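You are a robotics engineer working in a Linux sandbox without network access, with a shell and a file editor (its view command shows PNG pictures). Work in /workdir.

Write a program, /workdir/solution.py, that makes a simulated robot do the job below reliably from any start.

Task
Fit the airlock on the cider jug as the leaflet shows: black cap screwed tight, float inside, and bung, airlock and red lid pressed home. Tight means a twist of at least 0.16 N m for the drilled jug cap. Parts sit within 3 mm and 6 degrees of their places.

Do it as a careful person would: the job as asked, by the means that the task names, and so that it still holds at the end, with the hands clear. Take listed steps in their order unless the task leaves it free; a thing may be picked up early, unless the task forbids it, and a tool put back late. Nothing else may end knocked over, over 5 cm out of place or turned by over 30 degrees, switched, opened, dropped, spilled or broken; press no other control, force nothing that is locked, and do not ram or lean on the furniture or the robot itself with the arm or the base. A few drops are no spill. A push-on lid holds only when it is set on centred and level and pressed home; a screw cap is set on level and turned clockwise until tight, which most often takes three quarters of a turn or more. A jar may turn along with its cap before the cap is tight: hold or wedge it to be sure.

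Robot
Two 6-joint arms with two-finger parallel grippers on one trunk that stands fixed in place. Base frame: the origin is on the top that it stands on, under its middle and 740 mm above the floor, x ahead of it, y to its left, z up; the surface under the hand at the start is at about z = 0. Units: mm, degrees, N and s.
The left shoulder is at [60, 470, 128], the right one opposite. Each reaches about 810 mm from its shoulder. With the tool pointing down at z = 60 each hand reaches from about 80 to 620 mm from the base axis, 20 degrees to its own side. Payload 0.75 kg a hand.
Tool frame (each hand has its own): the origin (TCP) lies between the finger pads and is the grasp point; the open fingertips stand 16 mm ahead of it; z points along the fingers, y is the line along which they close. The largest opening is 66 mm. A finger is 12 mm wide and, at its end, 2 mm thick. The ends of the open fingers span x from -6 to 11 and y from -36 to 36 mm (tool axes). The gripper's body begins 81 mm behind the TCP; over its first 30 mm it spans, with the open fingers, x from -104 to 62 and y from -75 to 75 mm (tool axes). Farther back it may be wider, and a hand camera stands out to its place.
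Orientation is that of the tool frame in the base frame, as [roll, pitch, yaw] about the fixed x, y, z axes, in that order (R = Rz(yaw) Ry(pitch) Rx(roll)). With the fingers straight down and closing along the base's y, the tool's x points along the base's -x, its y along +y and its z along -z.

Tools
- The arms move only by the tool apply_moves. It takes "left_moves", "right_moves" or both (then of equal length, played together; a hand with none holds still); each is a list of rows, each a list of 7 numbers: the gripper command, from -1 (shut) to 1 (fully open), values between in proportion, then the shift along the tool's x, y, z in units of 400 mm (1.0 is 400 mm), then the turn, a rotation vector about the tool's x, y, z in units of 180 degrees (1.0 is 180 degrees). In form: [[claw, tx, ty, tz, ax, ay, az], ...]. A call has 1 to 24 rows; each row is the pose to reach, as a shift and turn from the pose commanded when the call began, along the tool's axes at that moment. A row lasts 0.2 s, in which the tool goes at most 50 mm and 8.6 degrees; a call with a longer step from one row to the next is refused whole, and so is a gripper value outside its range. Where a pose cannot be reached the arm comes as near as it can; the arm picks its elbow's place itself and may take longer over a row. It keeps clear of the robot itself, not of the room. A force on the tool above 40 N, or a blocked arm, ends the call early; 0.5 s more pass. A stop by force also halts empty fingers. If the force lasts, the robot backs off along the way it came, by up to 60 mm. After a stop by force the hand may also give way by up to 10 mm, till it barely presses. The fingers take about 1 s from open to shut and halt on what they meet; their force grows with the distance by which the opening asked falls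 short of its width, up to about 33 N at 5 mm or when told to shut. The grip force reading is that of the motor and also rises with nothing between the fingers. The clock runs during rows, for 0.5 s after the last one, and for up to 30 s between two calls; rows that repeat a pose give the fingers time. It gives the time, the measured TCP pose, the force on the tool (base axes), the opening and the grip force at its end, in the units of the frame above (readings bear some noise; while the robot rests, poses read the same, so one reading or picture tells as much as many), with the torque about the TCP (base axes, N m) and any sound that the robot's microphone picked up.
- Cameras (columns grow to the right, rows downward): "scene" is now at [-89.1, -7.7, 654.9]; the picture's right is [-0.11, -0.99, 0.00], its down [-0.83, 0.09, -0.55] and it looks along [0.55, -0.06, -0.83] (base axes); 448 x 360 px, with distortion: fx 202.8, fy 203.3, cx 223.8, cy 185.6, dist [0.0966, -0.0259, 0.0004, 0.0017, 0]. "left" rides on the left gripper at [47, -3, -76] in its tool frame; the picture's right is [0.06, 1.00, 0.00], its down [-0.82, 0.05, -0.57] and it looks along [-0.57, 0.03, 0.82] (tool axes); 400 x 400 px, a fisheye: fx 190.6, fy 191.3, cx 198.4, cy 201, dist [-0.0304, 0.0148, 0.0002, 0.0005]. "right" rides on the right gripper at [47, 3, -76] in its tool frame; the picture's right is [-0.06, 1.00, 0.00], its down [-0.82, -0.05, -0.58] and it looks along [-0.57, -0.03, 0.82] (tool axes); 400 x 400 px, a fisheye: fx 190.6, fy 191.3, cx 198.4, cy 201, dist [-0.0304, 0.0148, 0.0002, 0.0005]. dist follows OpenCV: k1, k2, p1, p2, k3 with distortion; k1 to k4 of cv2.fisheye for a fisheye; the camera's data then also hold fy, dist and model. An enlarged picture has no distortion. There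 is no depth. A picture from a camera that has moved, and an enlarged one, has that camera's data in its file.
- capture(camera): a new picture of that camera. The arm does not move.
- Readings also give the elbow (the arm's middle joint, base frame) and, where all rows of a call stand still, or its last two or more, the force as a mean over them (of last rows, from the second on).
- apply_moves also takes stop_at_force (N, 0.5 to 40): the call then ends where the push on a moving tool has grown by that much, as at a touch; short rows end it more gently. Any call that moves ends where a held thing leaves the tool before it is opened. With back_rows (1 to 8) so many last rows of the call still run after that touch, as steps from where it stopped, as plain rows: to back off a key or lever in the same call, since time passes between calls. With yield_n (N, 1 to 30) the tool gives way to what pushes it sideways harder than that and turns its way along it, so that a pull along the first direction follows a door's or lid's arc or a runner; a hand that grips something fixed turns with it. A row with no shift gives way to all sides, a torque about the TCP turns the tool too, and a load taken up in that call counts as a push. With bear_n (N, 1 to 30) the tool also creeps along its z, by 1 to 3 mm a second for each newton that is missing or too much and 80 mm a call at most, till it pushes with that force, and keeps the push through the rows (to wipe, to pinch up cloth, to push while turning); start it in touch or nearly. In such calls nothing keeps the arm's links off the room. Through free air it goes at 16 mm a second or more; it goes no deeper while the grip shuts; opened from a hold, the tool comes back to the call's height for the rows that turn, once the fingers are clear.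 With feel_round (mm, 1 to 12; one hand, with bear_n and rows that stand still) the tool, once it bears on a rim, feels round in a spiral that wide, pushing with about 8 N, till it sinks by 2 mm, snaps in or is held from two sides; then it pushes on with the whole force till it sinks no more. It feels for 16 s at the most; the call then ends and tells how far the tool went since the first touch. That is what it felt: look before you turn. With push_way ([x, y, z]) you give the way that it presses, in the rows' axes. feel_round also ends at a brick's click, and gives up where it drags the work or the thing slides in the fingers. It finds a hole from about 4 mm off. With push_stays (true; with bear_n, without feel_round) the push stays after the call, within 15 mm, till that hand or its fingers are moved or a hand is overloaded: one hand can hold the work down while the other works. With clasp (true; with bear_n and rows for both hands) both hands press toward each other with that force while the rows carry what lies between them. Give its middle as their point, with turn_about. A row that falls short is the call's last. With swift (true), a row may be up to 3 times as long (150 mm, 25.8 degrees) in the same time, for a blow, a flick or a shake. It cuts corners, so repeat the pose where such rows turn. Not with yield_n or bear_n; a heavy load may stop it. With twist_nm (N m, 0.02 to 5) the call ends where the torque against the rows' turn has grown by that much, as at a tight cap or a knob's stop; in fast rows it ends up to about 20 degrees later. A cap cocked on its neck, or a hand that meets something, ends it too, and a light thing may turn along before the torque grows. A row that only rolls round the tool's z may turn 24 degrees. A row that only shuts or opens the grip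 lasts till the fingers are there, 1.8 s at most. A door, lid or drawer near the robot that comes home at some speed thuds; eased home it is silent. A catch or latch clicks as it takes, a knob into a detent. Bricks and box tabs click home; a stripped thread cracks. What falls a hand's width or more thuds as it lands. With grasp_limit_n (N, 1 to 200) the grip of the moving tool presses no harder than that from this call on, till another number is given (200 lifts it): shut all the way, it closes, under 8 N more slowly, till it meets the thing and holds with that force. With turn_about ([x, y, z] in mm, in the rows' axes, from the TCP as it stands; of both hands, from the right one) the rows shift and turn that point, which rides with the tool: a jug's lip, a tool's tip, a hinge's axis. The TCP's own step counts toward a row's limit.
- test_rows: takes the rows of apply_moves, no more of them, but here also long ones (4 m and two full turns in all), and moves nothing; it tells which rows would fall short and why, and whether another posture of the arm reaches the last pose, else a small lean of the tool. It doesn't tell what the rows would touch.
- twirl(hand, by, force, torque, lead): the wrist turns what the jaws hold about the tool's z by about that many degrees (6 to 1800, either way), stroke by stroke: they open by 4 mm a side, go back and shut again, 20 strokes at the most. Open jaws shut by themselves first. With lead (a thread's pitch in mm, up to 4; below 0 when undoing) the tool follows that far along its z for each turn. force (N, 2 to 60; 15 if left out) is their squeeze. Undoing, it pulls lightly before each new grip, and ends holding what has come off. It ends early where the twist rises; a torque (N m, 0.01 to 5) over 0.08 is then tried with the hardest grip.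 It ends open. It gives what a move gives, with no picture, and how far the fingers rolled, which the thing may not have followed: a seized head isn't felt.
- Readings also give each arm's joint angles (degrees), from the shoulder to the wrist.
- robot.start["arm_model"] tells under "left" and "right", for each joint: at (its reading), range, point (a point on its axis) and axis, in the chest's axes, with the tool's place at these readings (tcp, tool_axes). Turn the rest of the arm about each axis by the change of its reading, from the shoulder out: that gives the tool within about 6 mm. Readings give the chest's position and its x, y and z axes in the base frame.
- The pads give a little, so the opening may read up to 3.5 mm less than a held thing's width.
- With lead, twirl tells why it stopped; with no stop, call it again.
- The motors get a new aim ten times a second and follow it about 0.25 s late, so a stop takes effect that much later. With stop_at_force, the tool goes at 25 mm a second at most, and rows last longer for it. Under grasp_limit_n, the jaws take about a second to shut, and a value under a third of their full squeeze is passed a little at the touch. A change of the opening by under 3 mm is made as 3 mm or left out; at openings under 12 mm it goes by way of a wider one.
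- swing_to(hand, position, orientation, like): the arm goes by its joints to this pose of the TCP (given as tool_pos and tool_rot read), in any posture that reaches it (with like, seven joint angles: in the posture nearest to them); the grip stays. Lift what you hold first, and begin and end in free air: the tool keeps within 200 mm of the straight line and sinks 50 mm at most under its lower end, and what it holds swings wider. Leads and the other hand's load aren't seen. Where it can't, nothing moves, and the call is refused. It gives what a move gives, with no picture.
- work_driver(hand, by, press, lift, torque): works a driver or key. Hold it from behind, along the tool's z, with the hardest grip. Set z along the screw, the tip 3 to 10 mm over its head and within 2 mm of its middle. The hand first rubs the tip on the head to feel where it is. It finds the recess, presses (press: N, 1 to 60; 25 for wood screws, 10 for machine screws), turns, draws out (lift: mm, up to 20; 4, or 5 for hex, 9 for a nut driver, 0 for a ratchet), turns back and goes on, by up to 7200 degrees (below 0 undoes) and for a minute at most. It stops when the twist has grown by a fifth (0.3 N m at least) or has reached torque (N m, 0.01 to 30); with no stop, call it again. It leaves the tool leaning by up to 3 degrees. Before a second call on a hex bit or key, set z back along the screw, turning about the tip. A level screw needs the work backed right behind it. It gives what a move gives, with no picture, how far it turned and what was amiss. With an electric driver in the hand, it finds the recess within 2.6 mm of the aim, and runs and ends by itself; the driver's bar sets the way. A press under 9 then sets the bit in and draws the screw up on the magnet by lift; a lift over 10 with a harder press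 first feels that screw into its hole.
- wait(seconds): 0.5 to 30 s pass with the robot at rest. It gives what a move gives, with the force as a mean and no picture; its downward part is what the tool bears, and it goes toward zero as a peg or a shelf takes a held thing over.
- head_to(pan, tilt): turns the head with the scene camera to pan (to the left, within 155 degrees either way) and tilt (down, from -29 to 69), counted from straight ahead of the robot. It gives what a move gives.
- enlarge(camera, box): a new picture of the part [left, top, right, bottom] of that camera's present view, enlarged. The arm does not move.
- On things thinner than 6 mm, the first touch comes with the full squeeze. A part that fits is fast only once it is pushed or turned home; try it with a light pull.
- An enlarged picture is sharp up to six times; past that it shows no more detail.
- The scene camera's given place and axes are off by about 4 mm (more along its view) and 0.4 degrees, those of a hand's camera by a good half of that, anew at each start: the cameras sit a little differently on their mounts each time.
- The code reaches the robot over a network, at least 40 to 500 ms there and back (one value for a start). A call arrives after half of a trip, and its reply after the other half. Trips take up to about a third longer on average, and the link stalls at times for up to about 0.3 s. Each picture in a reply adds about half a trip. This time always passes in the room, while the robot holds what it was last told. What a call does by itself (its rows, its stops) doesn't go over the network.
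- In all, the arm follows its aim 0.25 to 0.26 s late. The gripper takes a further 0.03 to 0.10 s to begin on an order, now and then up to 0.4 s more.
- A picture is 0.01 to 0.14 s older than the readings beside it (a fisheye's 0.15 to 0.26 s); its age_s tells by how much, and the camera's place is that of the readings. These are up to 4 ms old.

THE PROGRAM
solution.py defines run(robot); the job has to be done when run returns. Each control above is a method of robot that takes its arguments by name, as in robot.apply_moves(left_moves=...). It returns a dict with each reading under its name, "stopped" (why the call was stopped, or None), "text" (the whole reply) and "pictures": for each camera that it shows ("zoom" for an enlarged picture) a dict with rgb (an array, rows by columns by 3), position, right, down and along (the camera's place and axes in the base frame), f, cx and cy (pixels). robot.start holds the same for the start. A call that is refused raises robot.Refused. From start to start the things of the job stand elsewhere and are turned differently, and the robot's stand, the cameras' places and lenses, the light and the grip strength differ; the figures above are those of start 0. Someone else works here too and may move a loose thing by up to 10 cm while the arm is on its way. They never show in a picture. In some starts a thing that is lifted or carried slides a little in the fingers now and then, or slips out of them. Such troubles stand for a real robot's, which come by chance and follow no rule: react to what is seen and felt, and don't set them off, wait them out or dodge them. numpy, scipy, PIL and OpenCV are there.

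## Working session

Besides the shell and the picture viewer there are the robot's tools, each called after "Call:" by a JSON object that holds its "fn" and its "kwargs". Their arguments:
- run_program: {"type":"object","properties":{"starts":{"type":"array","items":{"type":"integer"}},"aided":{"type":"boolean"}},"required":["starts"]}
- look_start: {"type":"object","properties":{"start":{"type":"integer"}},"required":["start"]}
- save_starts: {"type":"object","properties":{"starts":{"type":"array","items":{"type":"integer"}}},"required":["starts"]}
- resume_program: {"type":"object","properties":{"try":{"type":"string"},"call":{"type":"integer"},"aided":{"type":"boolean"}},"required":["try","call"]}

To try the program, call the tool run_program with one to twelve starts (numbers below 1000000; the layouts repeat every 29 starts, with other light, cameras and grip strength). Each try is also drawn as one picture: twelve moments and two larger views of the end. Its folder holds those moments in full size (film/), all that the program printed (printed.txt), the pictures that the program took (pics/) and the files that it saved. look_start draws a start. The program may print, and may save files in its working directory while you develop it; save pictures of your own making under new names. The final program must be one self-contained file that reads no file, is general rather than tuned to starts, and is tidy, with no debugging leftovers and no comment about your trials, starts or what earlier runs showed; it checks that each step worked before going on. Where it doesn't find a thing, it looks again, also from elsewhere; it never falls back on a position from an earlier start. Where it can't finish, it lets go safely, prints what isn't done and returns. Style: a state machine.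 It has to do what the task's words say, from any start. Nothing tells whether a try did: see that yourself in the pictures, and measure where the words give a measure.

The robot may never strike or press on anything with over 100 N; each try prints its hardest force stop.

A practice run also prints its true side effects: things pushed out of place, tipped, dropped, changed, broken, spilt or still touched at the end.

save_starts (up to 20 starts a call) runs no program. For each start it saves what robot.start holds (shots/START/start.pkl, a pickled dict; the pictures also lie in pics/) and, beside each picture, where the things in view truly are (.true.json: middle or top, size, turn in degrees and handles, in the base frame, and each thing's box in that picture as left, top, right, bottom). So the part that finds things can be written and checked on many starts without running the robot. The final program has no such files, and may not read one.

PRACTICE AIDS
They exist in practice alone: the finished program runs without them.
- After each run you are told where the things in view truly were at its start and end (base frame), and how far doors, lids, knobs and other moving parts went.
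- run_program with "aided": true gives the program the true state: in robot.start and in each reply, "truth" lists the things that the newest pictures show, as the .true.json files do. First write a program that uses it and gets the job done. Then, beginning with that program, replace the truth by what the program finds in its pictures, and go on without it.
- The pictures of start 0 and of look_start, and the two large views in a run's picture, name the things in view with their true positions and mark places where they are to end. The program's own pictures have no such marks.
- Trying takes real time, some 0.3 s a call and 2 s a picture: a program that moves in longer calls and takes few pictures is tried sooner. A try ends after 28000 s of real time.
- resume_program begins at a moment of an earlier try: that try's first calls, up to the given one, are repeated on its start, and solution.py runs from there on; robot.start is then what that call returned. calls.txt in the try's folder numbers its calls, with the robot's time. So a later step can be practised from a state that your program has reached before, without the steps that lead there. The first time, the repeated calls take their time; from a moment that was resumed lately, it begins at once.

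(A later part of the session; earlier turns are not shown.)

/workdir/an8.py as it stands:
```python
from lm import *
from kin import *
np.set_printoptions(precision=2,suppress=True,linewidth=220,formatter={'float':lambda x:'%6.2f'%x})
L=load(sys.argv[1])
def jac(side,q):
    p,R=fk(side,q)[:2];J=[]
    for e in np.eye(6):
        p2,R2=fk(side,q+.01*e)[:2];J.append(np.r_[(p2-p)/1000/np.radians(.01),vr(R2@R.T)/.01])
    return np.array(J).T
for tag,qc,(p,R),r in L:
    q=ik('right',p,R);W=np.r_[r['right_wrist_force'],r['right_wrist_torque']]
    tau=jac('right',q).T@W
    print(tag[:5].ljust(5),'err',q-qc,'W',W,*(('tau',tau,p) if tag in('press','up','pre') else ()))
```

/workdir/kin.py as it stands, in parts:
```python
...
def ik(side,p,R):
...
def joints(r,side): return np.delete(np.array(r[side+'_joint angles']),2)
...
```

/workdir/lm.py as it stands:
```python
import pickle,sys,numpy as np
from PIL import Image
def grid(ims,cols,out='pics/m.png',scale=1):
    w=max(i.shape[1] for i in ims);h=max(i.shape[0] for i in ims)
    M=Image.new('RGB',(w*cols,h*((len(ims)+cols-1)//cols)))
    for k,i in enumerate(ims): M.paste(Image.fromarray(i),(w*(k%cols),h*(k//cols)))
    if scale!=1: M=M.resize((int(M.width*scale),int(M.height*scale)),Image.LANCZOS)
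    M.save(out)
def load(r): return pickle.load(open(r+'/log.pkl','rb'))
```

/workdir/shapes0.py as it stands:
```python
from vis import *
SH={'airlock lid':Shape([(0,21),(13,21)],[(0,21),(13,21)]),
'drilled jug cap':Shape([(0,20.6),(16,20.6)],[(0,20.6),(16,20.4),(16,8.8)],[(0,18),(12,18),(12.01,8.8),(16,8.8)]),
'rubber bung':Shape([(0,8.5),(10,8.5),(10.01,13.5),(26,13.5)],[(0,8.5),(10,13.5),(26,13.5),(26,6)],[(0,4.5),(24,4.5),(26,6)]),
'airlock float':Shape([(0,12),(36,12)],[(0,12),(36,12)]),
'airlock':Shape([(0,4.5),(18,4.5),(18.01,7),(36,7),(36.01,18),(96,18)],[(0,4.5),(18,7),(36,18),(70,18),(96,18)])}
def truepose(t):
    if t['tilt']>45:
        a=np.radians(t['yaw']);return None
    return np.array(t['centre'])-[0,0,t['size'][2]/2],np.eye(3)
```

```bash
cd /workdir && python3 an8.py runs/010_start0; cat > pl.py <<'EOF'
import numpy as np,cv2
def plot(series,out='pics/p.png',cols=3,w=520,h=340):
    ims=[]
    for title,curves in series:
        im=np.full((h,w,3),255,np.uint8)
        X=np.concatenate([c[0] for c in curves]);Y=np.concatenate([c[1] for c in curves])
        x0,x1,y0,y1=X.min(),X.max()+1e-9,Y.min(),Y.max()+1e-9
        for k,(x,y) in enumerate(curves):
            P=np.c_[40+(np.array(x)-x0)/(x1-x0)*(w-60),h-30-(np.array(y)-y0)/(y1-y0)*(h-60)].astype(np.int32);c=[(0,0,200),(200,0,0),(0,150,0),(200,0,200),(0,150,200),(0,0,0)][k%6]
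            cv2.polylines(im,[P],False,c)
            for p in P: cv2.circle(im,tuple(p),2,c,-1)
        cv2.putText(im,f'{title} x[{x0:.2f},{x1:.2f}] y[{y0:.2f},{y1:.2f}]',(5,18),0,.5,(0,0,0));ims.append(im)
    while len(ims)%cols: ims.append(ims[0]*0)
    cv2.imwrite(out,np.vstack([np.hstack(ims[i:i+cols]) for i in range(0,len(ims),cols)]))
EOF
python3 -c "
from lm import *;from kin import *;from pl import *
D=[]
for s in (0,7):
    L=[l for l in load(f'runs/010_start{s}') if l[0]=='saw'];D.append((np.array([l[1] for l in L]),np.array([ik('right',*l[2]) for l in L])))
plot([(f'j{j}',[(c[:,j]-c[0,j],r[:,j]-c[0,j]) for c,r in D]) for j in range(6)])
"
```

```text
swing err [  0.29   0.63   0.07   0.06   0.21   0.22] W [  4.40   2.20   4.90   0.04   0.14  -0.02]
go    err [  0.28   0.12   0.55  -0.01   0.06   0.18] W [  0.80   2.20   3.50  -0.07   0.14  -0.05]
saw   err [  0.08   0.34   0.55  -0.16   0.34  -0.02] W [ -3.50  -0.80  -1.30   0.08  -0.10  -0.03]
saw   err [ -0.08   0.30   0.49  -0.28   0.21  -0.30] W [ -3.10  -0.40   0.80  -0.08  -0.11  -0.04]
saw   err [ -0.19   0.17   0.33  -0.13  -0.08  -0.24] W [  0.90  -1.10   3.80  -0.13   0.10   0.09]
saw   err [ -0.33   0.25   0.16  -0.14   0.03  -0.42] W [  0.50   0.20   3.50  -0.06  -0.16   0.04]
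saw   err [ -0.16   0.27   0.31  -0.27  -0.20  -0.25] W [  1.60  -1.10   2.00  -0.08  -0.11   0.09]
saw   err [ -0.06   0.33   0.18  -0.45   0.03   0.04] W [  1.90  -0.70   3.20  -0.04   0.03   0.09]
saw   err [ -0.08   0.25   0.21  -0.55  -0.05   0.08] W [  1.10  -1.10   3.20  -0.13  -0.05   0.08]
saw   err [ -0.13   0.16   0.25  -0.40  -0.08   0.11] W [  1.20   0.20   2.80  -0.05  -0.10   0.06]
saw   err [ -0.11   0.22   0.19  -0.60   0.16   0.43] W [ -0.20  -1.10   1.80   0.07  -0.16   0.07]
saw   err [ -0.17   0.27   0.04  -0.30   0.24   0.21] W [  0.00   0.20   4.20  -0.01  -0.03  -0.12]
saw   err [ -0.23   0.18   0.22  -0.31   0.04  -0.01] W [  1.80  -0.80   4.30  -0.10  -0.04   0.09]
saw   err [ -0.30   0.11   0.38  -0.31  -0.06  -0.15] W [  2.20  -0.60   3.90  -0.12   0.06   0.13]
saw   err [ -0.11   0.03   0.37  -0.46  -0.04   0.14] W [  0.90  -1.40   3.40  -0.02  -0.05   0.10]
saw   err [ -0.09   0.05   0.36  -0.69  -0.02   0.25] W [  1.80  -0.60   3.00  -0.14  -0.03   0.08]
saw   err [  0.06   0.19   0.63  -0.36   0.28   0.28] W [ -1.40   0.90   0.80  -0.03   0.06  -0.03]
saw   err [  0.21   0.36   0.78  -0.16  -0.10   0.25] W [  0.40   1.70   2.40   0.03   0.18  -0.01]
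saw   err [  0.11   0.51   0.98  -0.02   0.05  -0.06] W [ -3.90  -0.70  -2.60  -0.01  -0.10  -0.11]
saw   err [  0.24   0.66   1.09   0.03   0.22  -0.02] W [ -4.40  -0.20  -2.40   0.10   0.14  -0.03]
saw   err [  0.34   0.83   1.12  -0.34   0.02   0.18] W [ -1.90  -0.70  -3.80  -0.01   0.15   0.08]
saw   err [  0.47   1.00   1.03  -0.24  -0.14   0.35] W [  1.90   0.50  -1.90   0.00   0.10   0.02]
saw   err [  0.21   1.13   1.15  -0.13   0.18   0.38] W [ -0.80   0.60  -4.10   0.06   0.15  -0.08]
saw   err [  0.20   1.31   0.92   0.03   0.39   0.19] W [  0.00   1.00  -3.60  -0.05   0.05  -0.06]
saw   err [  0.23   1.41   0.80  -0.00   0.62   0.17] W [ -1.30   0.60  -4.80   0.12  -0.03  -0.09]
saw   err [  0.09   1.36   0.92   0.32   0.03  -0.36] W [  2.50   1.60  -1.00  -0.04   0.15  -0.03]
saw   err [  0.14   1.45   0.92  -0.21   0.31  -0.04] W [  0.30   0.10  -5.30   0.01  -0.08   0.07]
saw   err [  0.27   1.46   1.01  -0.16   0.42   0.11] W [ -0.10   0.90  -5.00   0.06  -0.01   0.02]
saw   err [  0.32   1.43   0.97  -0.32   0.33   0.35] W [  0.60   0.50  -5.90   0.08  -0.10  -0.02]
saw   err [  0.25   1.37   1.12  -0.05   0.31  -0.05] W [ -0.40   0.80  -3.80  -0.02   0.15  -0.05]
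saw   err [  0.31   1.26   1.16   0.04   0.29   0.05] W [  0.30   0.40  -5.20   0.02   0.08   0.05]
saw   err [  0.27   1.19   1.15   0.01   0.34   0.32] W [ -0.90   0.70  -4.20   0.08   0.10   0.00]
saw   err [  0.42   1.29   1.06  -0.11   0.39   0.31] W [  0.20   0.00  -4.70   0.08   0.03  -0.05]
saw   err [  0.22   1.25   1.15  -0.02   0.25   0.43] W [  1.00   1.00  -3.20   0.04   0.18  -0.05]
saw   err [  0.01   1.07   0.82  -0.08  -0.20   0.14] W [  5.60   1.60   0.90  -0.06   0.17   0.02]
saw   err [ -0.03   0.96   0.61  -0.48   0.03   0.31] W [  0.00  -0.70  -2.30  -0.01  -0.13   0.00]
saw   err [ -0.10   0.74   0.52  -0.48  -0.06   0.29] W [  2.50  -0.30   1.40  -0.08  -0.09   0.10]
saw   err [ -0.20   0.59   0.41  -0.34   0.15   0.13] W [  1.20   0.50   1.20   0.03  -0.11  -0.09]
saw   err [ -0.19   0.48   0.23  -0.07   0.13  -0.10] W [  1.60  -1.20   1.60   0.03  -0.13   0.07]
saw   err [ -0.13   0.33   0.35  -0.40   0.07  -0.01] W [  2.50  -1.50   2.70   0.03   0.05   0.08]
saw   err [ -0.17   0.35   0.16  -0.58   0.20   0.09] W [  0.20  -0.50   2.10  -0.08  -0.11   0.06]
saw   err [ -0.28   0.30   0.14  -0.22   0.06   0.06] W [  0.60  -0.40   4.10  -0.11   0.09   0.07]
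saw   err [ -0.37   0.41   0.17   0.05  -0.01  -0.07] W [  0.50  -0.50   2.10  -0.01  -0.01  -0.07]
saw   err [ -0.18   0.49   0.11  -0.20   0.13  -0.31] W [  0.90   0.40   2.70   0.00   0.02   0.06]
saw   err [ -0.29   0.47  -0.03  -0.26   0.28  -0.26] W [ -0.40  -1.30   1.80  -0.04  -0.10   0.07]
saw   err [ -0.19   0.43  -0.04  -0.37   0.19  -0.18] W [  1.60  -1.00   3.60  -0.12  -0.05   0.08]
saw   err [ -0.05   0.32  -0.02  -0.54  -0.00   0.04] W [  1.50  -0.70   3.30  -0.04  -0.11   0.06]
saw   err [ -0.06   0.24   0.25  -0.56  -0.10   0.03] W [  1.40  -1.30   3.70  -0.13   0.05   0.10]
wait  err [ -0.02   0.26   0.34  -0.61  -0.13   0.08] W [  1.30  -0.50   3.00  -0.09  -0.03   0.09]
wait  err [ -0.05   0.28   0.38  -0.50  -0.05  -0.03] W [ -0.30  -1.20   3.00  -0.16  -0.01   0.11]
wait  err [  0.04   0.30   0.42  -0.66  -0.06   0.22] W [ -0.10  -0.70   2.30  -0.14  -0.01   0.09]
dithe err [  0.01   0.83   0.46  -0.17  -0.27  -0.14] W [  5.40   1.10   2.40   0.02  -0.11  -0.04]
dithe err [  0.35   0.79   0.48  -0.61   0.27   0.33] W [ -1.60  -1.50  -1.80  -0.05  -0.11  -0.03]
dithe err [  0.10   1.03   0.15  -0.05   0.07   0.12] W [  4.60   1.80   1.90  -0.05   0.12  -0.03]
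dithe err [  0.14   0.72   0.59  -0.48   0.13   0.35] W [ -1.60  -1.80  -2.40   0.08  -0.04  -0.03]
go    err [  0.18   0.02   0.47   0.34  -0.05  -0.41] W [  0.30   0.10   3.10  -0.02   0.04   0.05]
pre   err [  0.16   0.22   0.28   0.19   0.03   0.13] W [  2.10   0.40   4.20  -0.01   0.13  -0.02] tau [  0.10  -2.00  -1.98   0.09  -0.59   0.02] [517.70 -438.50  31.70]
press err [  0.12   0.21   0.09   0.13   0.33   0.16] W [  2.00   0.20   4.20   0.01   0.13  -0.03] tau [ -0.00  -1.99  -1.94   0.09  -0.57   0.04] [518.00 -438.80  30.40]
press err [  0.13   0.23   0.12   0.13   0.27   0.17] W [  0.80   0.10   3.70   0.02   0.14  -0.02] tau [  0.00  -1.64  -1.32   0.08  -0.30   0.04] [517.90 -438.70  28.10]
press err [  0.13   0.25   0.13   0.19   0.15   0.10] W [  2.00   0.50   3.50   0.01   0.10  -0.06] tau [  0.11  -1.71  -1.75   0.13  -0.54   0.07] [518.20 -438.70  26.10]
press err [  0.14   0.28   0.03   0.34   0.23  -0.20] W [  1.70   0.20   4.10   0.00   0.13  -0.01] tau [  0.03  -1.93  -1.79   0.07  -0.51   0.02] [518.50 -438.30  24.30]
press err [  0.16   0.34   0.03   0.25   0.16  -0.01] W [  2.90   1.00   3.50   0.03   0.12  -0.05] tau [  0.32  -1.80  -2.07   0.19  -0.68   0.07] [518.60 -438.30  21.90]
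press err [  0.07   0.39   0.05   0.46   0.12  -0.38] W [  1.80   0.30   3.20   0.04   0.13  -0.02] tau [  0.06  -1.54  -1.55   0.11  -0.45   0.04] [518.60 -438.80  19.50]
press err [  0.12   0.52  -0.04   0.31   0.26  -0.19] W [ -0.40   1.00   4.50   0.01   0.14  -0.03] tau [  0.44  -1.89  -1.12   0.16  -0.13   0.04] [518.40 -438.50  16.70]
press err [  0.12   0.32  -0.14   0.28   0.47  -0.16] W [ -1.10  -0.10   7.60  -0.01   0.22   0.01] tau [ -0.00  -3.15  -1.71   0.05  -0.19   0.00] [518.80 -438.50  16.60]
press err [  0.13   0.05  -0.14   0.15   0.62   0.08] W [ -3.00  -0.60  10.10  -0.03   0.30   0.05] tau [ -0.13  -4.00  -1.68  -0.02   0.03  -0.03] [518.80 -438.50  16.50]
press err [  0.13  -0.20  -0.23   0.05   0.96   0.19] W [ -5.70  -0.20  16.30  -0.04   0.39  -0.03] tau [  0.06  -6.47  -2.49   0.11   0.11   0.04] [518.80 -438.50  16.50]
press err [  0.12  -0.51  -0.12   0.11   0.97   0.13] W [ -7.00  -1.60  17.60  -0.04   0.45  -0.03] tau [ -0.54  -6.85  -2.32  -0.00   0.27   0.05] [518.70 -438.50  16.40]
press err [  0.09  -0.79  -0.13   0.20   1.17  -0.05] W [-10.70   0.50  20.50  -0.01   0.49  -0.04] tau [  0.53  -7.74  -1.82   0.22   0.78   0.07] [518.70 -438.50  16.40]
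press err [  0.11  -1.06  -0.12   0.06   1.32   0.20] W [-12.80   0.50  25.00  -0.07   0.57  -0.03] tau [  0.60  -9.49  -2.33   0.20   0.86   0.04] [518.70 -438.50  16.30]
press err [  0.10  -1.36  -0.09   0.04   1.49   0.23] W [-16.20  -0.60  27.90  -0.03   0.63   0.00] tau [  0.24 -10.38  -1.87   0.13   1.28   0.04] [518.60 -438.50  16.30]
press err [  0.04  -1.63  -0.09   0.30   1.69  -0.04] W [-18.90  -1.40  31.30  -0.03   0.74  -0.02] tau [ -0.07 -11.52  -1.78   0.10   1.57   0.06] [518.60 -438.50  16.20]
up    err [  0.06  -1.25   0.02   0.45   1.21  -0.20] W [-14.60  -1.50  25.40   0.00   0.52  -0.03] tau [ -0.26  -9.52  -1.80   0.08   1.06   0.07] [518.60 -438.40  16.30]
up    err [  0.08  -0.91   0.22   0.53   0.55  -0.37] W [-13.10  -1.00  20.10  -0.01   0.08  -0.03] tau [ -0.07  -7.69  -1.18   0.06   0.78   0.03] [518.60 -438.40  16.40]
up    err [  0.07  -0.50   0.26   0.73   0.22  -0.68] W [-11.90  -1.00  14.90   0.02   0.02   0.01] tau [ -0.07  -5.50  -0.08   0.01   0.94   0.00] [518.60 -438.40  16.40]
up    err [  0.18  -0.12   0.30   0.21  -0.16  -0.13] W [ -5.70  -0.80   6.80   0.01  -0.09   0.05] tau [ -0.14  -2.58  -0.03  -0.06   0.38  -0.05] [518.70 -438.40  16.60]
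up    err [  0.17   0.27   0.34   0.32  -0.38  -0.36] W [ -3.40   0.10   2.50   0.01  -0.20  -0.02] tau [  0.13  -0.97   0.31   0.03   0.22   0.01] [518.40 -438.40  16.60]
up    err [  0.19   0.63   0.40   0.35  -0.50  -0.47] W [  0.40   0.10   0.90   0.01  -0.18   0.05] tau [  0.08  -0.64  -0.61  -0.01  -0.32  -0.06] [517.70 -438.30  16.50]
up    err [  0.11   1.01   0.41   0.57  -0.57  -0.77] W [  1.10   0.40  -0.60  -0.01  -0.14   0.02] tau [  0.17   0.01  -0.38   0.01  -0.28  -0.03] [517.20 -438.60  16.50]
up    err [  0.14   1.41   0.33   0.51  -0.27  -0.70] W [ -0.40   0.30  -3.10   0.00  -0.12   0.08] tau [  0.23   1.34   0.98  -0.06   0.21  -0.08] [516.10 -438.40  16.40]
up    err [  0.09   1.65   0.47   0.53  -0.04  -0.78] W [ -0.70   0.10  -4.10   0.03  -0.12   0.05] tau [  0.12   1.82   1.39  -0.04   0.33  -0.04] [514.10 -438.70  16.40]
up    err [  0.08   1.82   0.55   0.67   0.13  -1.01] W [ -1.20   0.00  -6.10  -0.01  -0.09   0.05] tau [  0.09   2.81   2.22  -0.11   0.59  -0.06] [512.80 -438.50  17.40]
up    err [  0.10   1.68   0.94   0.38  -0.05  -0.54] W [ -0.60  -0.40  -5.70   0.01  -0.10   0.03] tau [ -0.13   2.52   2.02  -0.12   0.44  -0.03] [513.50 -438.70  76.10]
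```

View /workdir/pics/p.png

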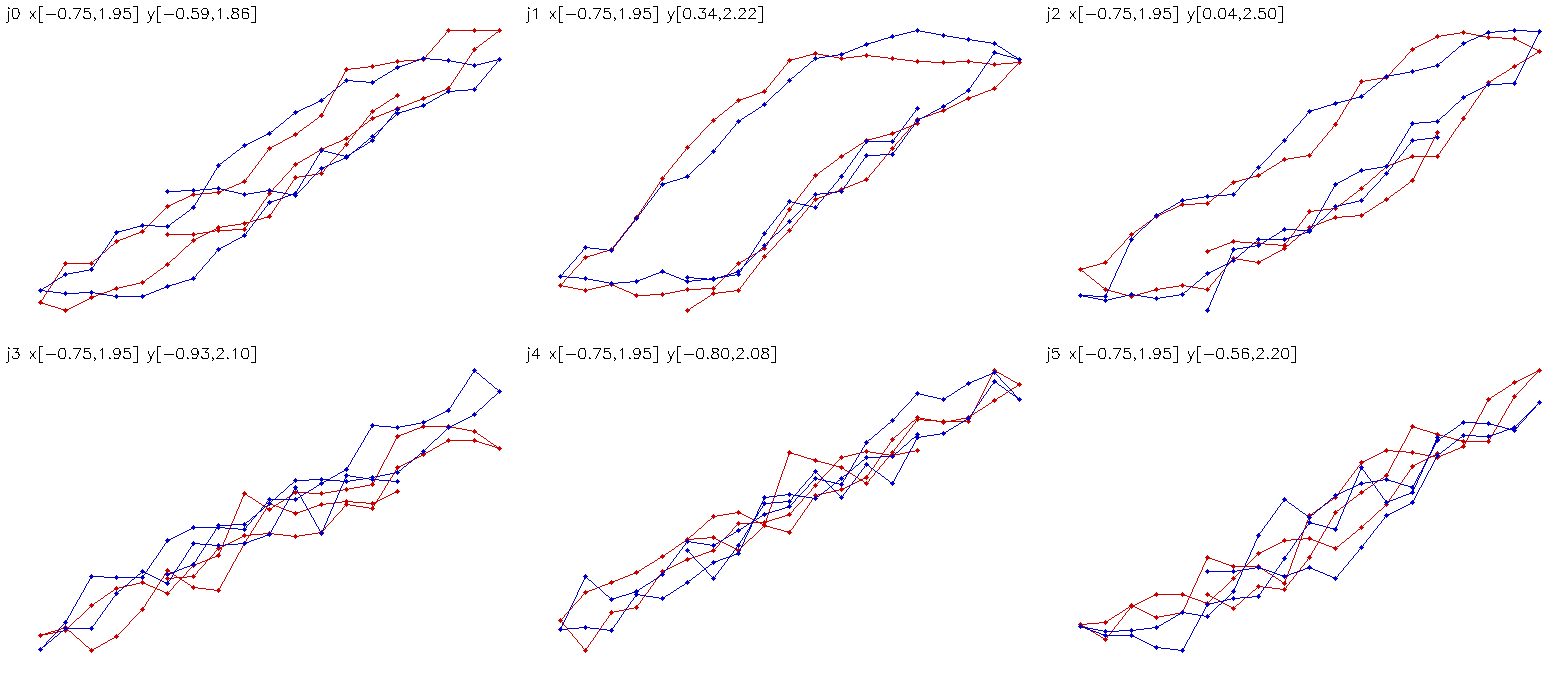

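```bash
cd /workdir && python3 -c "
from lm import *;from kin import *;from pl import *
np.set_printoptions(precision=2,suppress=True,linewidth=220)
D=[]
for s in (0,7):
    L=[l for l in load(f'runs/010_start{s}') if l[0]=='saw'];D.append((np.array([l[1] for l in L]),np.array([joints(l[3],'right') for l in L])))
    E=np.array([np.r_[l[2][0]-fk('right',joints(l[3],'right'))[0],vr(l[2][1]@fk('right',joints(l[3],'right'))[1].T)] for l in L]);print(E.mean(0),E.std(0))
    for l in load(f'runs/010_start{s}'):
        if l[0]=='wait': print(l[3]['right_tool_pos'],l[3]['right_tool_rot'],l[3]['right_joint angles'],l[3]['left_tool_pos'],l[3]['left_tool_rot'],l[3]['left_joint angles'])
plot([(f'j{j}',[(c[:,j]-c[0,j],r[:,j]-c[0,j]) for c,r in D]) for j in range(6)])
"
```

```text
[-0.36 -0.14  0.04  0.04 -0.02 -0.04] [0.21 0.24 0.28 0.04 0.06 0.06]
[469.4, -317.9, 231.1] [176.1, 35.4, -151.9] [15.3, -6.0, 0.0, 103.4, 14.8, 49.6, -20.4] [290.5, 203.0, 328.5] [179.3, -0.6, 179.9] [49.2, 2.8, 0.0, 67.0, 0.0, 111.1, 49.0]
[469.1, -317.9, 230.6] [176.0, 35.3, -151.9] [15.3, -5.9, 0.0, 103.5, 14.8, 49.6, -20.4] [290.5, 203.0, 328.5] [179.3, -0.6, 179.9] [49.2, 2.8, 0.0, 67.0, 0.0, 111.1, 49.0]
[468.9, -317.7, 230.1] [176.0, 35.2, -152.0] [15.3, -5.9, 0.0, 103.5, 14.8, 49.6, -20.4] [290.5, 203.0, 328.6] [179.3, -0.6, 179.9] [49.2, 2.8, 0.0, 67.0, 0.0, 111.1, 49.0]
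[-0.33 -0.09  0.1   0.05 -0.03 -0.04] [0.17 0.22 0.29 0.04 0.05 0.05]
[469.4, -318.7, 229.9] [175.7, 35.0, -152.4] [15.1, -5.8, 0.0, 103.3, 15.0, 49.9, -20.3] [275.0, 316.0, 337.3] [179.4, -0.8, -180.0] [35.6, -13.8, 0.0, 83.7, 0.0, 111.1, 35.5]
[469.3, -318.5, 229.6] [175.7, 35.0, -152.3] [15.1, -5.8, 0.0, 103.3, 15.0, 49.9, -20.3] [275.0, 316.0, 337.3] [179.4, -0.8, -180.0] [35.6, -13.8, 0.0, 83.7, 0.0, 111.1, 35.5]
[469.4, -318.2, 229.4] [175.6, 34.9, -152.3] [15.2, -5.7, 0.0, 103.3, 15.0, 49.9, -20.3] [275.0, 316.0, 337.3] [179.4, -0.8, -180.0] [35.6, -13.8, 0.0, 83.7, 0.0, 111.1, 35.5]
```

View /workdir/pics/p.png

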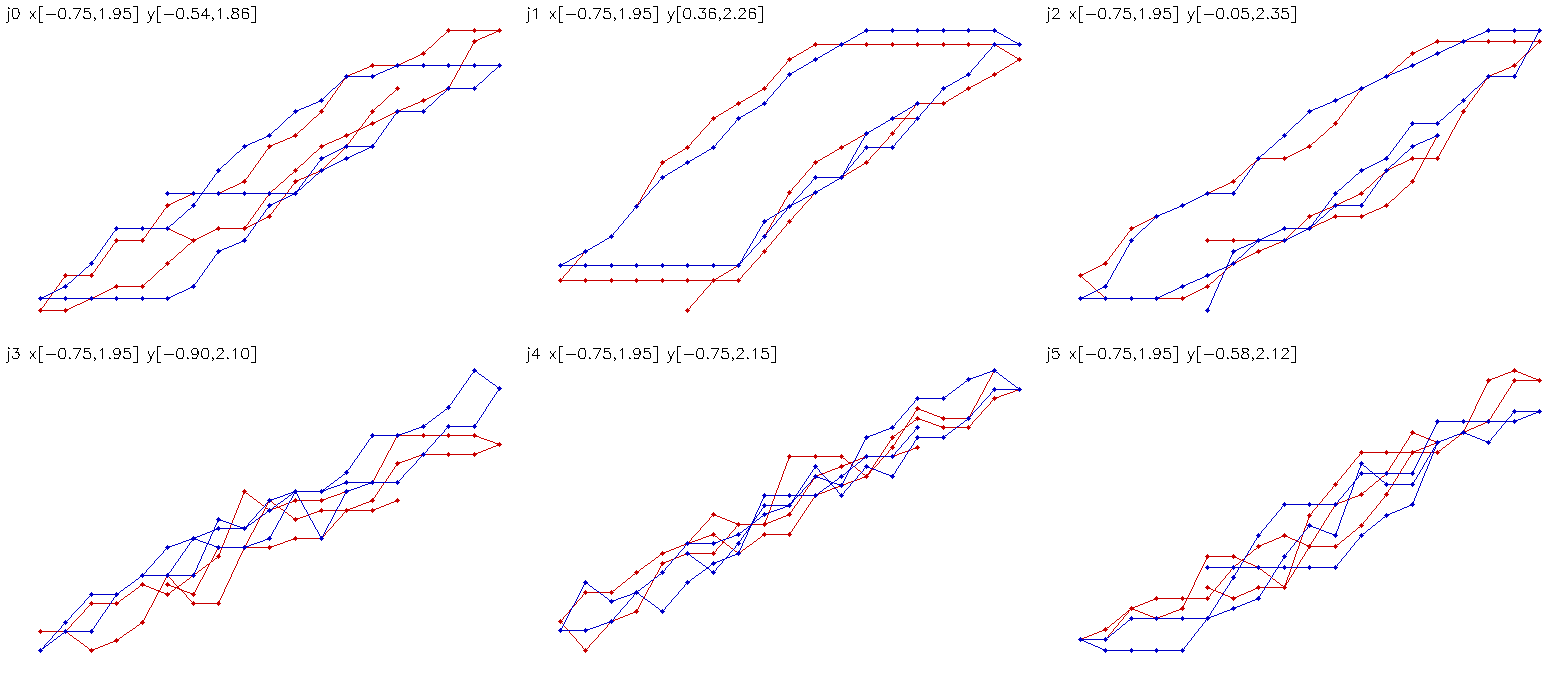

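```bash
cd /workdir
cat an2.py an3.py an4.py; python3 an3.py | tail -30; nproc; free -g | head -2
```

```text
import pickle
from shapes0 import *
from PIL import Image
np.set_printoptions(precision=2,suppress=True,linewidth=200)
L=pickle.load(open('runs/007_start1/log.pkl','rb'))
T={t['name']:t for t in L[0]['truth']}
ims=[]
for l in L:
    if not(l['tag'].startswith('prez') or l['tag'].startswith('scene')): continue
    n=l['tag'].split(' ',1)[1]
    if n not in SH: continue
    v=View(l['pic']);sh=SH[n]
    if n=='airlock':
        a=rv([0,0,-72])@[-1,0,0]*-1;R=frame(a);o=np.array(T[n]['centre'])-48*a
    else: o,R=truepose(T[n])
    s,sc=search(v,sh,o,R,60,2)
    c=o+R[:,2]*sh.height/2;d=np.linalg.norm(c-v.eye);z=(c-v.eye)@l['pic']['along']
    o=o+(l['pic']['right']*s[0]+l['pic']['down']*s[1])*z/l['pic']['f']
    model=lambda x:[(v,sh,o+x[:3],R@rv([x[3],x[4],0]))]
    x,q,C,info=align(model,np.zeros(5),[10,10,10,5,5],(8,6,5,3,2,1.5,1,1))
    print(l['tag'],s,round(sc,2),x,round(q,2),np.sqrt(np.diag(C)))
    U,N,K,d,w,P=info[0]
    print('    ',{int(k):(round(float(np.median(d[K==k])),2),round(float(w[K==k].mean()),2)) for k in np.unique(K)})
    im=draw(v,model(x),1.5 if l['tag'][0]=='p' else 3)
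    if l['tag'][0]=='s':
        u=(v.px(c)[0]*3).astype(int);im=im[max(0,u[1]-300):u[1]+300,u[0]-300:u[0]+300]
    ims.append(im[:600,:600])
M=Image.new('RGB',(3000,1200))
for k,i in enumerate(ims): M.paste(Image.fromarray(i),(600*(k%5),600*(k//5)))
M.resize((2000,800),Image.LANCZOS).save('pics/m.png')
import pickle,sys
from shapes0 import *
from scipy.optimize import least_squares
np.set_printoptions(precision=1,suppress=True,linewidth=200)
L=pickle.load(open(sys.argv[1]+'/log.pkl','rb'));side=sys.argv[2]
T={t['name']:t for l in L for t in (l['truth'] or [])}
def tp(n):
    if n=='airlock':
        a=rv([0,0,T[n]['yaw']])@[-1,0,0];return np.array(T[n]['centre'])-48*a,frame(a)
    return truepose(T[n])
out=[]
for l in L:
    if l['tag']!='rand': continue
    v=View(l['pic']);yy,xx=np.mgrid[:400,:400];v.free[np.hypot(xx-198,yy-201)>195]=0
    dark=cv2.dilate(cv2.morphologyEx((v.rgb.max(2)<60).astype(np.uint8)*(yy>150),cv2.MORPH_OPEN,np.ones((3,3))),np.ones((7,7)));v.free[dark>0]=0
    tcp=np.array(l['read'][side+'_tool_pos']);Rt=rpy(l['read'][side+'_tool_rot'])
    def model(x,names):
        E=rv(x[3:]);return [(v,SH[n],tcp+E.T@(tp(n)[0]-tcp-x[:3]),E.T@tp(n)[1]) for n in names]
    pts={}
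    for n in SH:
        s,sc=search(v,SH[n],*tp(n),22)
        if sc>.7: pts[n]=v.px(tp(n)[0])[0]+s
    if len(pts)<3: print('few',len(pts));continue
    r=least_squares(lambda x:np.r_[np.concatenate([v.px(m[2])[0]-pts[n] for n,m in zip(pts,model(x,pts))]),x/np.array([8,8,8,4,4,4])],np.zeros(6),loss='cauchy')
    x,q,C,info=align(lambda x:model(x,pts),r.x,[20,20,20,10,10,10],(2,2,1.5,1,1,1),x0=np.zeros(6),step=2)
    print(joints(l['read'],side),len(pts),x,'tool',Rt.T@x[:3],Rt.T@x[3:],round(q,2),np.sqrt(np.diag(C))[:3])
    if q>.7: out.append((joints(l['read'],side),x,C,l['read']))
pickle.dump(out,open(sys.argv[1]+'/errs.pkl','wb'))
import pickle,sys
from kin import *
from scipy.optimize import least_squares
np.set_printoptions(precision=2,suppress=True,linewidth=200)
D=pickle.load(open(sys.argv[1]+'/errs.pkl','rb'));side=sys.argv[2]
def pred(q,m):
    p,R,el,wr=fk(side,q);sh=shoulder(side);rad=Rz(SIGN[side]*q[0])[:,0]
    dq=m[:6].copy();dq[1]+=m[6]*(wr-sh)@rad/400;dq[2]+=m[7]*(wr-el)@rad/300;dq[4]+=m[8]*(p-wr)@rad/200
    p2,R2,_,_=fk(side,q+dq)
    return np.r_[p2-p+R@m[9:12]+m[15:18],vr(R2@rv(m[12:15])@R.T)]
def fit(sig,name):
    sig=np.array(sig,float)
    def f(m):
        return np.r_[np.concatenate([np.linalg.cholesky(np.linalg.inv(C*.1)).T@(pred(q,m)-x) for q,x,C,_ in D]),m/sig]
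    r=least_squares(f,np.zeros(len(sig)),x_scale=sig)
    res=np.array([pred(q,r.x)-x for q,x,C,_ in D])
    print(name,round(r.cost,1),r.x,'\n   rms',res.std(0),'sd',np.sqrt(np.diag(np.linalg.inv(r.jac.T@r.jac))))
e=1e-3
fit([4]*6+[e]*12,'joints')
fit([4]*6+[e]*3+[2]*3+[.3]*3+[e]*3,'joints+cam')
fit([4]*6+[2]*3+[2]*3+[.3]*3+[e]*3,'joints+sag+cam')
fit([4]*6+[2]*3+[10]*3+[3]*3+[10]*3,'all')
2
               total        used        free      shared  buff/cache   available
Mem:               3           0           3           0           0           3Traceback (most recent call last):
  File "/workdir/an3.py", line 5, in <module>
    L=pickle.load(open(sys.argv[1]+'/log.pkl','rb'));side=sys.argv[2]
                       ~~~~~~~~^^^
IndexError: list index out of range
```

```bash
cd /workdir && python3 an4.py runs/007_start1 right; python3 -c "
from lm import *
ims=[]
for s in (0,1,5,7,8,18):
    L=load(f'runs/008_start{s}')
    if s==0: print([l['tag'] for l in L])
    ims+=[l['pic']['rgb'] for l in L if l['tag'].startswith('neck') or l['tag'].startswith('hand')][-4:]
print(len(ims))
if ims: grid(ims,6,'pics/a.png',.8)
"
```

```text
joints 5418.1 [-0.38 -2.05  1.22  2.35 -0.72 -0.99  0.   -0.    0.    0.    0.   -0.   -0.01  0.   -0.   -0.   -0.    0.  ] 
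   rms [2.61 4.12 3.21 0.54 0.49 0.16] sd [0.01 0.03 0.02 0.01 0.02 0.01 0.   0.   0.   0.   0.   0.   0.   0.   0.   0.   0.   0.  ]
joints+cam 674.9 [-0.83  0.06  0.11  2.46 -0.25 -1.2   0.    0.   -0.    0.99  2.35 -7.32 -0.12 -0.29 -0.01 -0.   -0.    0.  ] 
   rms [1.72 1.33 1.51 0.33 0.43 0.13] sd [0.01 0.04 0.03 0.01 0.02 0.3  0.   0.   0.   0.09 0.09 0.11 0.02 0.02 0.3  0.   0.   0.  ]
joints+sag+cam 538.5 [-0.77 -0.27 -0.16  2.4  -0.38 -1.14  0.36  0.43 -0.26  0.67  2.15 -7.64 -0.2  -0.25 -0.01 -0.   -0.   -0.  ] 
   rms [1.71 1.37 1.48 0.32 0.42 0.13] sd [0.01 0.06 0.15 0.01 0.02 0.3  0.04 0.15 0.04 0.09 0.09 0.12 0.02 0.02 0.3  0.   0.   0.  ]
all 192.4 [-0.58  0.36 -0.32  2.45 -0.4  -0.61 -0.04  0.17 -0.2  -0.22  3.18 -6.42 -0.04 -0.18 -0.34 -0.69 -3.41  1.06] 
   rms [1.6  1.22 1.43 0.32 0.42 0.13] sd [0.02 0.07 0.16 0.01 0.03 2.4  0.04 0.15 0.04 0.1  0.11 0.19 0.02 0.02 2.4  0.14 0.14 0.32]
['scene jug', 'scene neck', 'finger', 'fingerz', 'finger', 'fingerz', 'finger', 'fingerz', 'finger', 'fingerz', 'jug', 'jugz', 'jug', 'jugz', 'jug', 'jugz', 'jug', 'jugz', 'scene hand']
0
```

```bash
cd /workdir && python3 -c "
from lm import *
ims=[]
for s in (0,1,5,7,8,18):
    L=load(f'runs/008_start{s}')
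    ims+=[l['pic']['rgb'] for l in L if l['tag']=='jugz'][1:]+[l['pic']['rgb'] for l in L if l['tag']=='jug'][-2:-1]
grid(ims[:12],4,'pics/a.png',1.1);grid(ims[12:],4,'pics/b.png',1.1)
ims=[]
for s in (0,1,5,7,8,18):
    L=load(f'runs/008_start{s}')
    ims+=[l['pic']['rgb'] for l in L if l['tag'] in('scene jug','scene neck')]
grid(ims,4,'pics/c.png',1)
"; cat runs/008_start0/solution.py
```

```text
import sys; sys.path.insert(0,'/workdir')
import numpy as np, pickle, time
from kin import *
np.set_printoptions(precision=2,suppress=True,linewidth=200)
def run(robot):
    T={t['name']:np.array(t['centre']) for t in robot.start['truth']}
    J=T['cider jug']*[1,1,0];side='left' if J[1]>0 else 'right';log=[]
    A=Arm(robot,side);other='left' if side=='right' else 'right';B=Arm(robot,other)
    sc=robot.start['pictures']['scene']
    def keep(tag,r):
        p=list(r['pictures'].values())[0];log.append(dict(tag=tag,side=side,pic=p,read={k:v for k,v in A.last.items() if k!='pictures'},truth=r.get('truth')));return p
    def zoom(tag,cam,p,X,h):
        u,v=project(p,X)[0];return keep(tag,robot.enlarge(camera=cam,box=[int(u-h*1.2),int(v-h),int(u+h*1.2),int(v+h)] if cam=='scene' else [int(u-h),int(v-h),int(u+h),int(v+h)]))
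    for a in (A,B): goq(a,ik(a.side,shoulder(a.side)+[200,0,190],grip_rot(0,10)))
    zoom('scene jug','scene',sc,J+[0,0,116],45);zoom('scene neck','scene',sc,J+[0,0,220],25)
    for o in (66,42,27,8):
        A.claw=o/33-1;A.go(A.cp,hold=5)
        keep('finger',robot.capture(camera=side));keep('fingerz',robot.enlarge(camera=side,box=[120,120,280,280]))
    A.claw=1
    d=J-shoulder(side);az=np.degrees(np.arctan2(d[1],d[0]))
    R=grip_rot(az,40)
    goq(A,ik(side,J+[0,0,330]-Rz(az)[:,0]*60,R))
    for da,h in ((0,300),(0,265),(-45,265),(45,265)):
        R=grip_rot(az+da,40)
        A.go(J+[0,0,h],R)
        p=keep('jug',robot.capture(camera=side));zoom('jugz',side,p,J+[0,0,222],60)
    zoom('scene hand','scene',sc,J+[0,0,300],70)
    pickle.dump(log,open('log.pkl','wb'))
```

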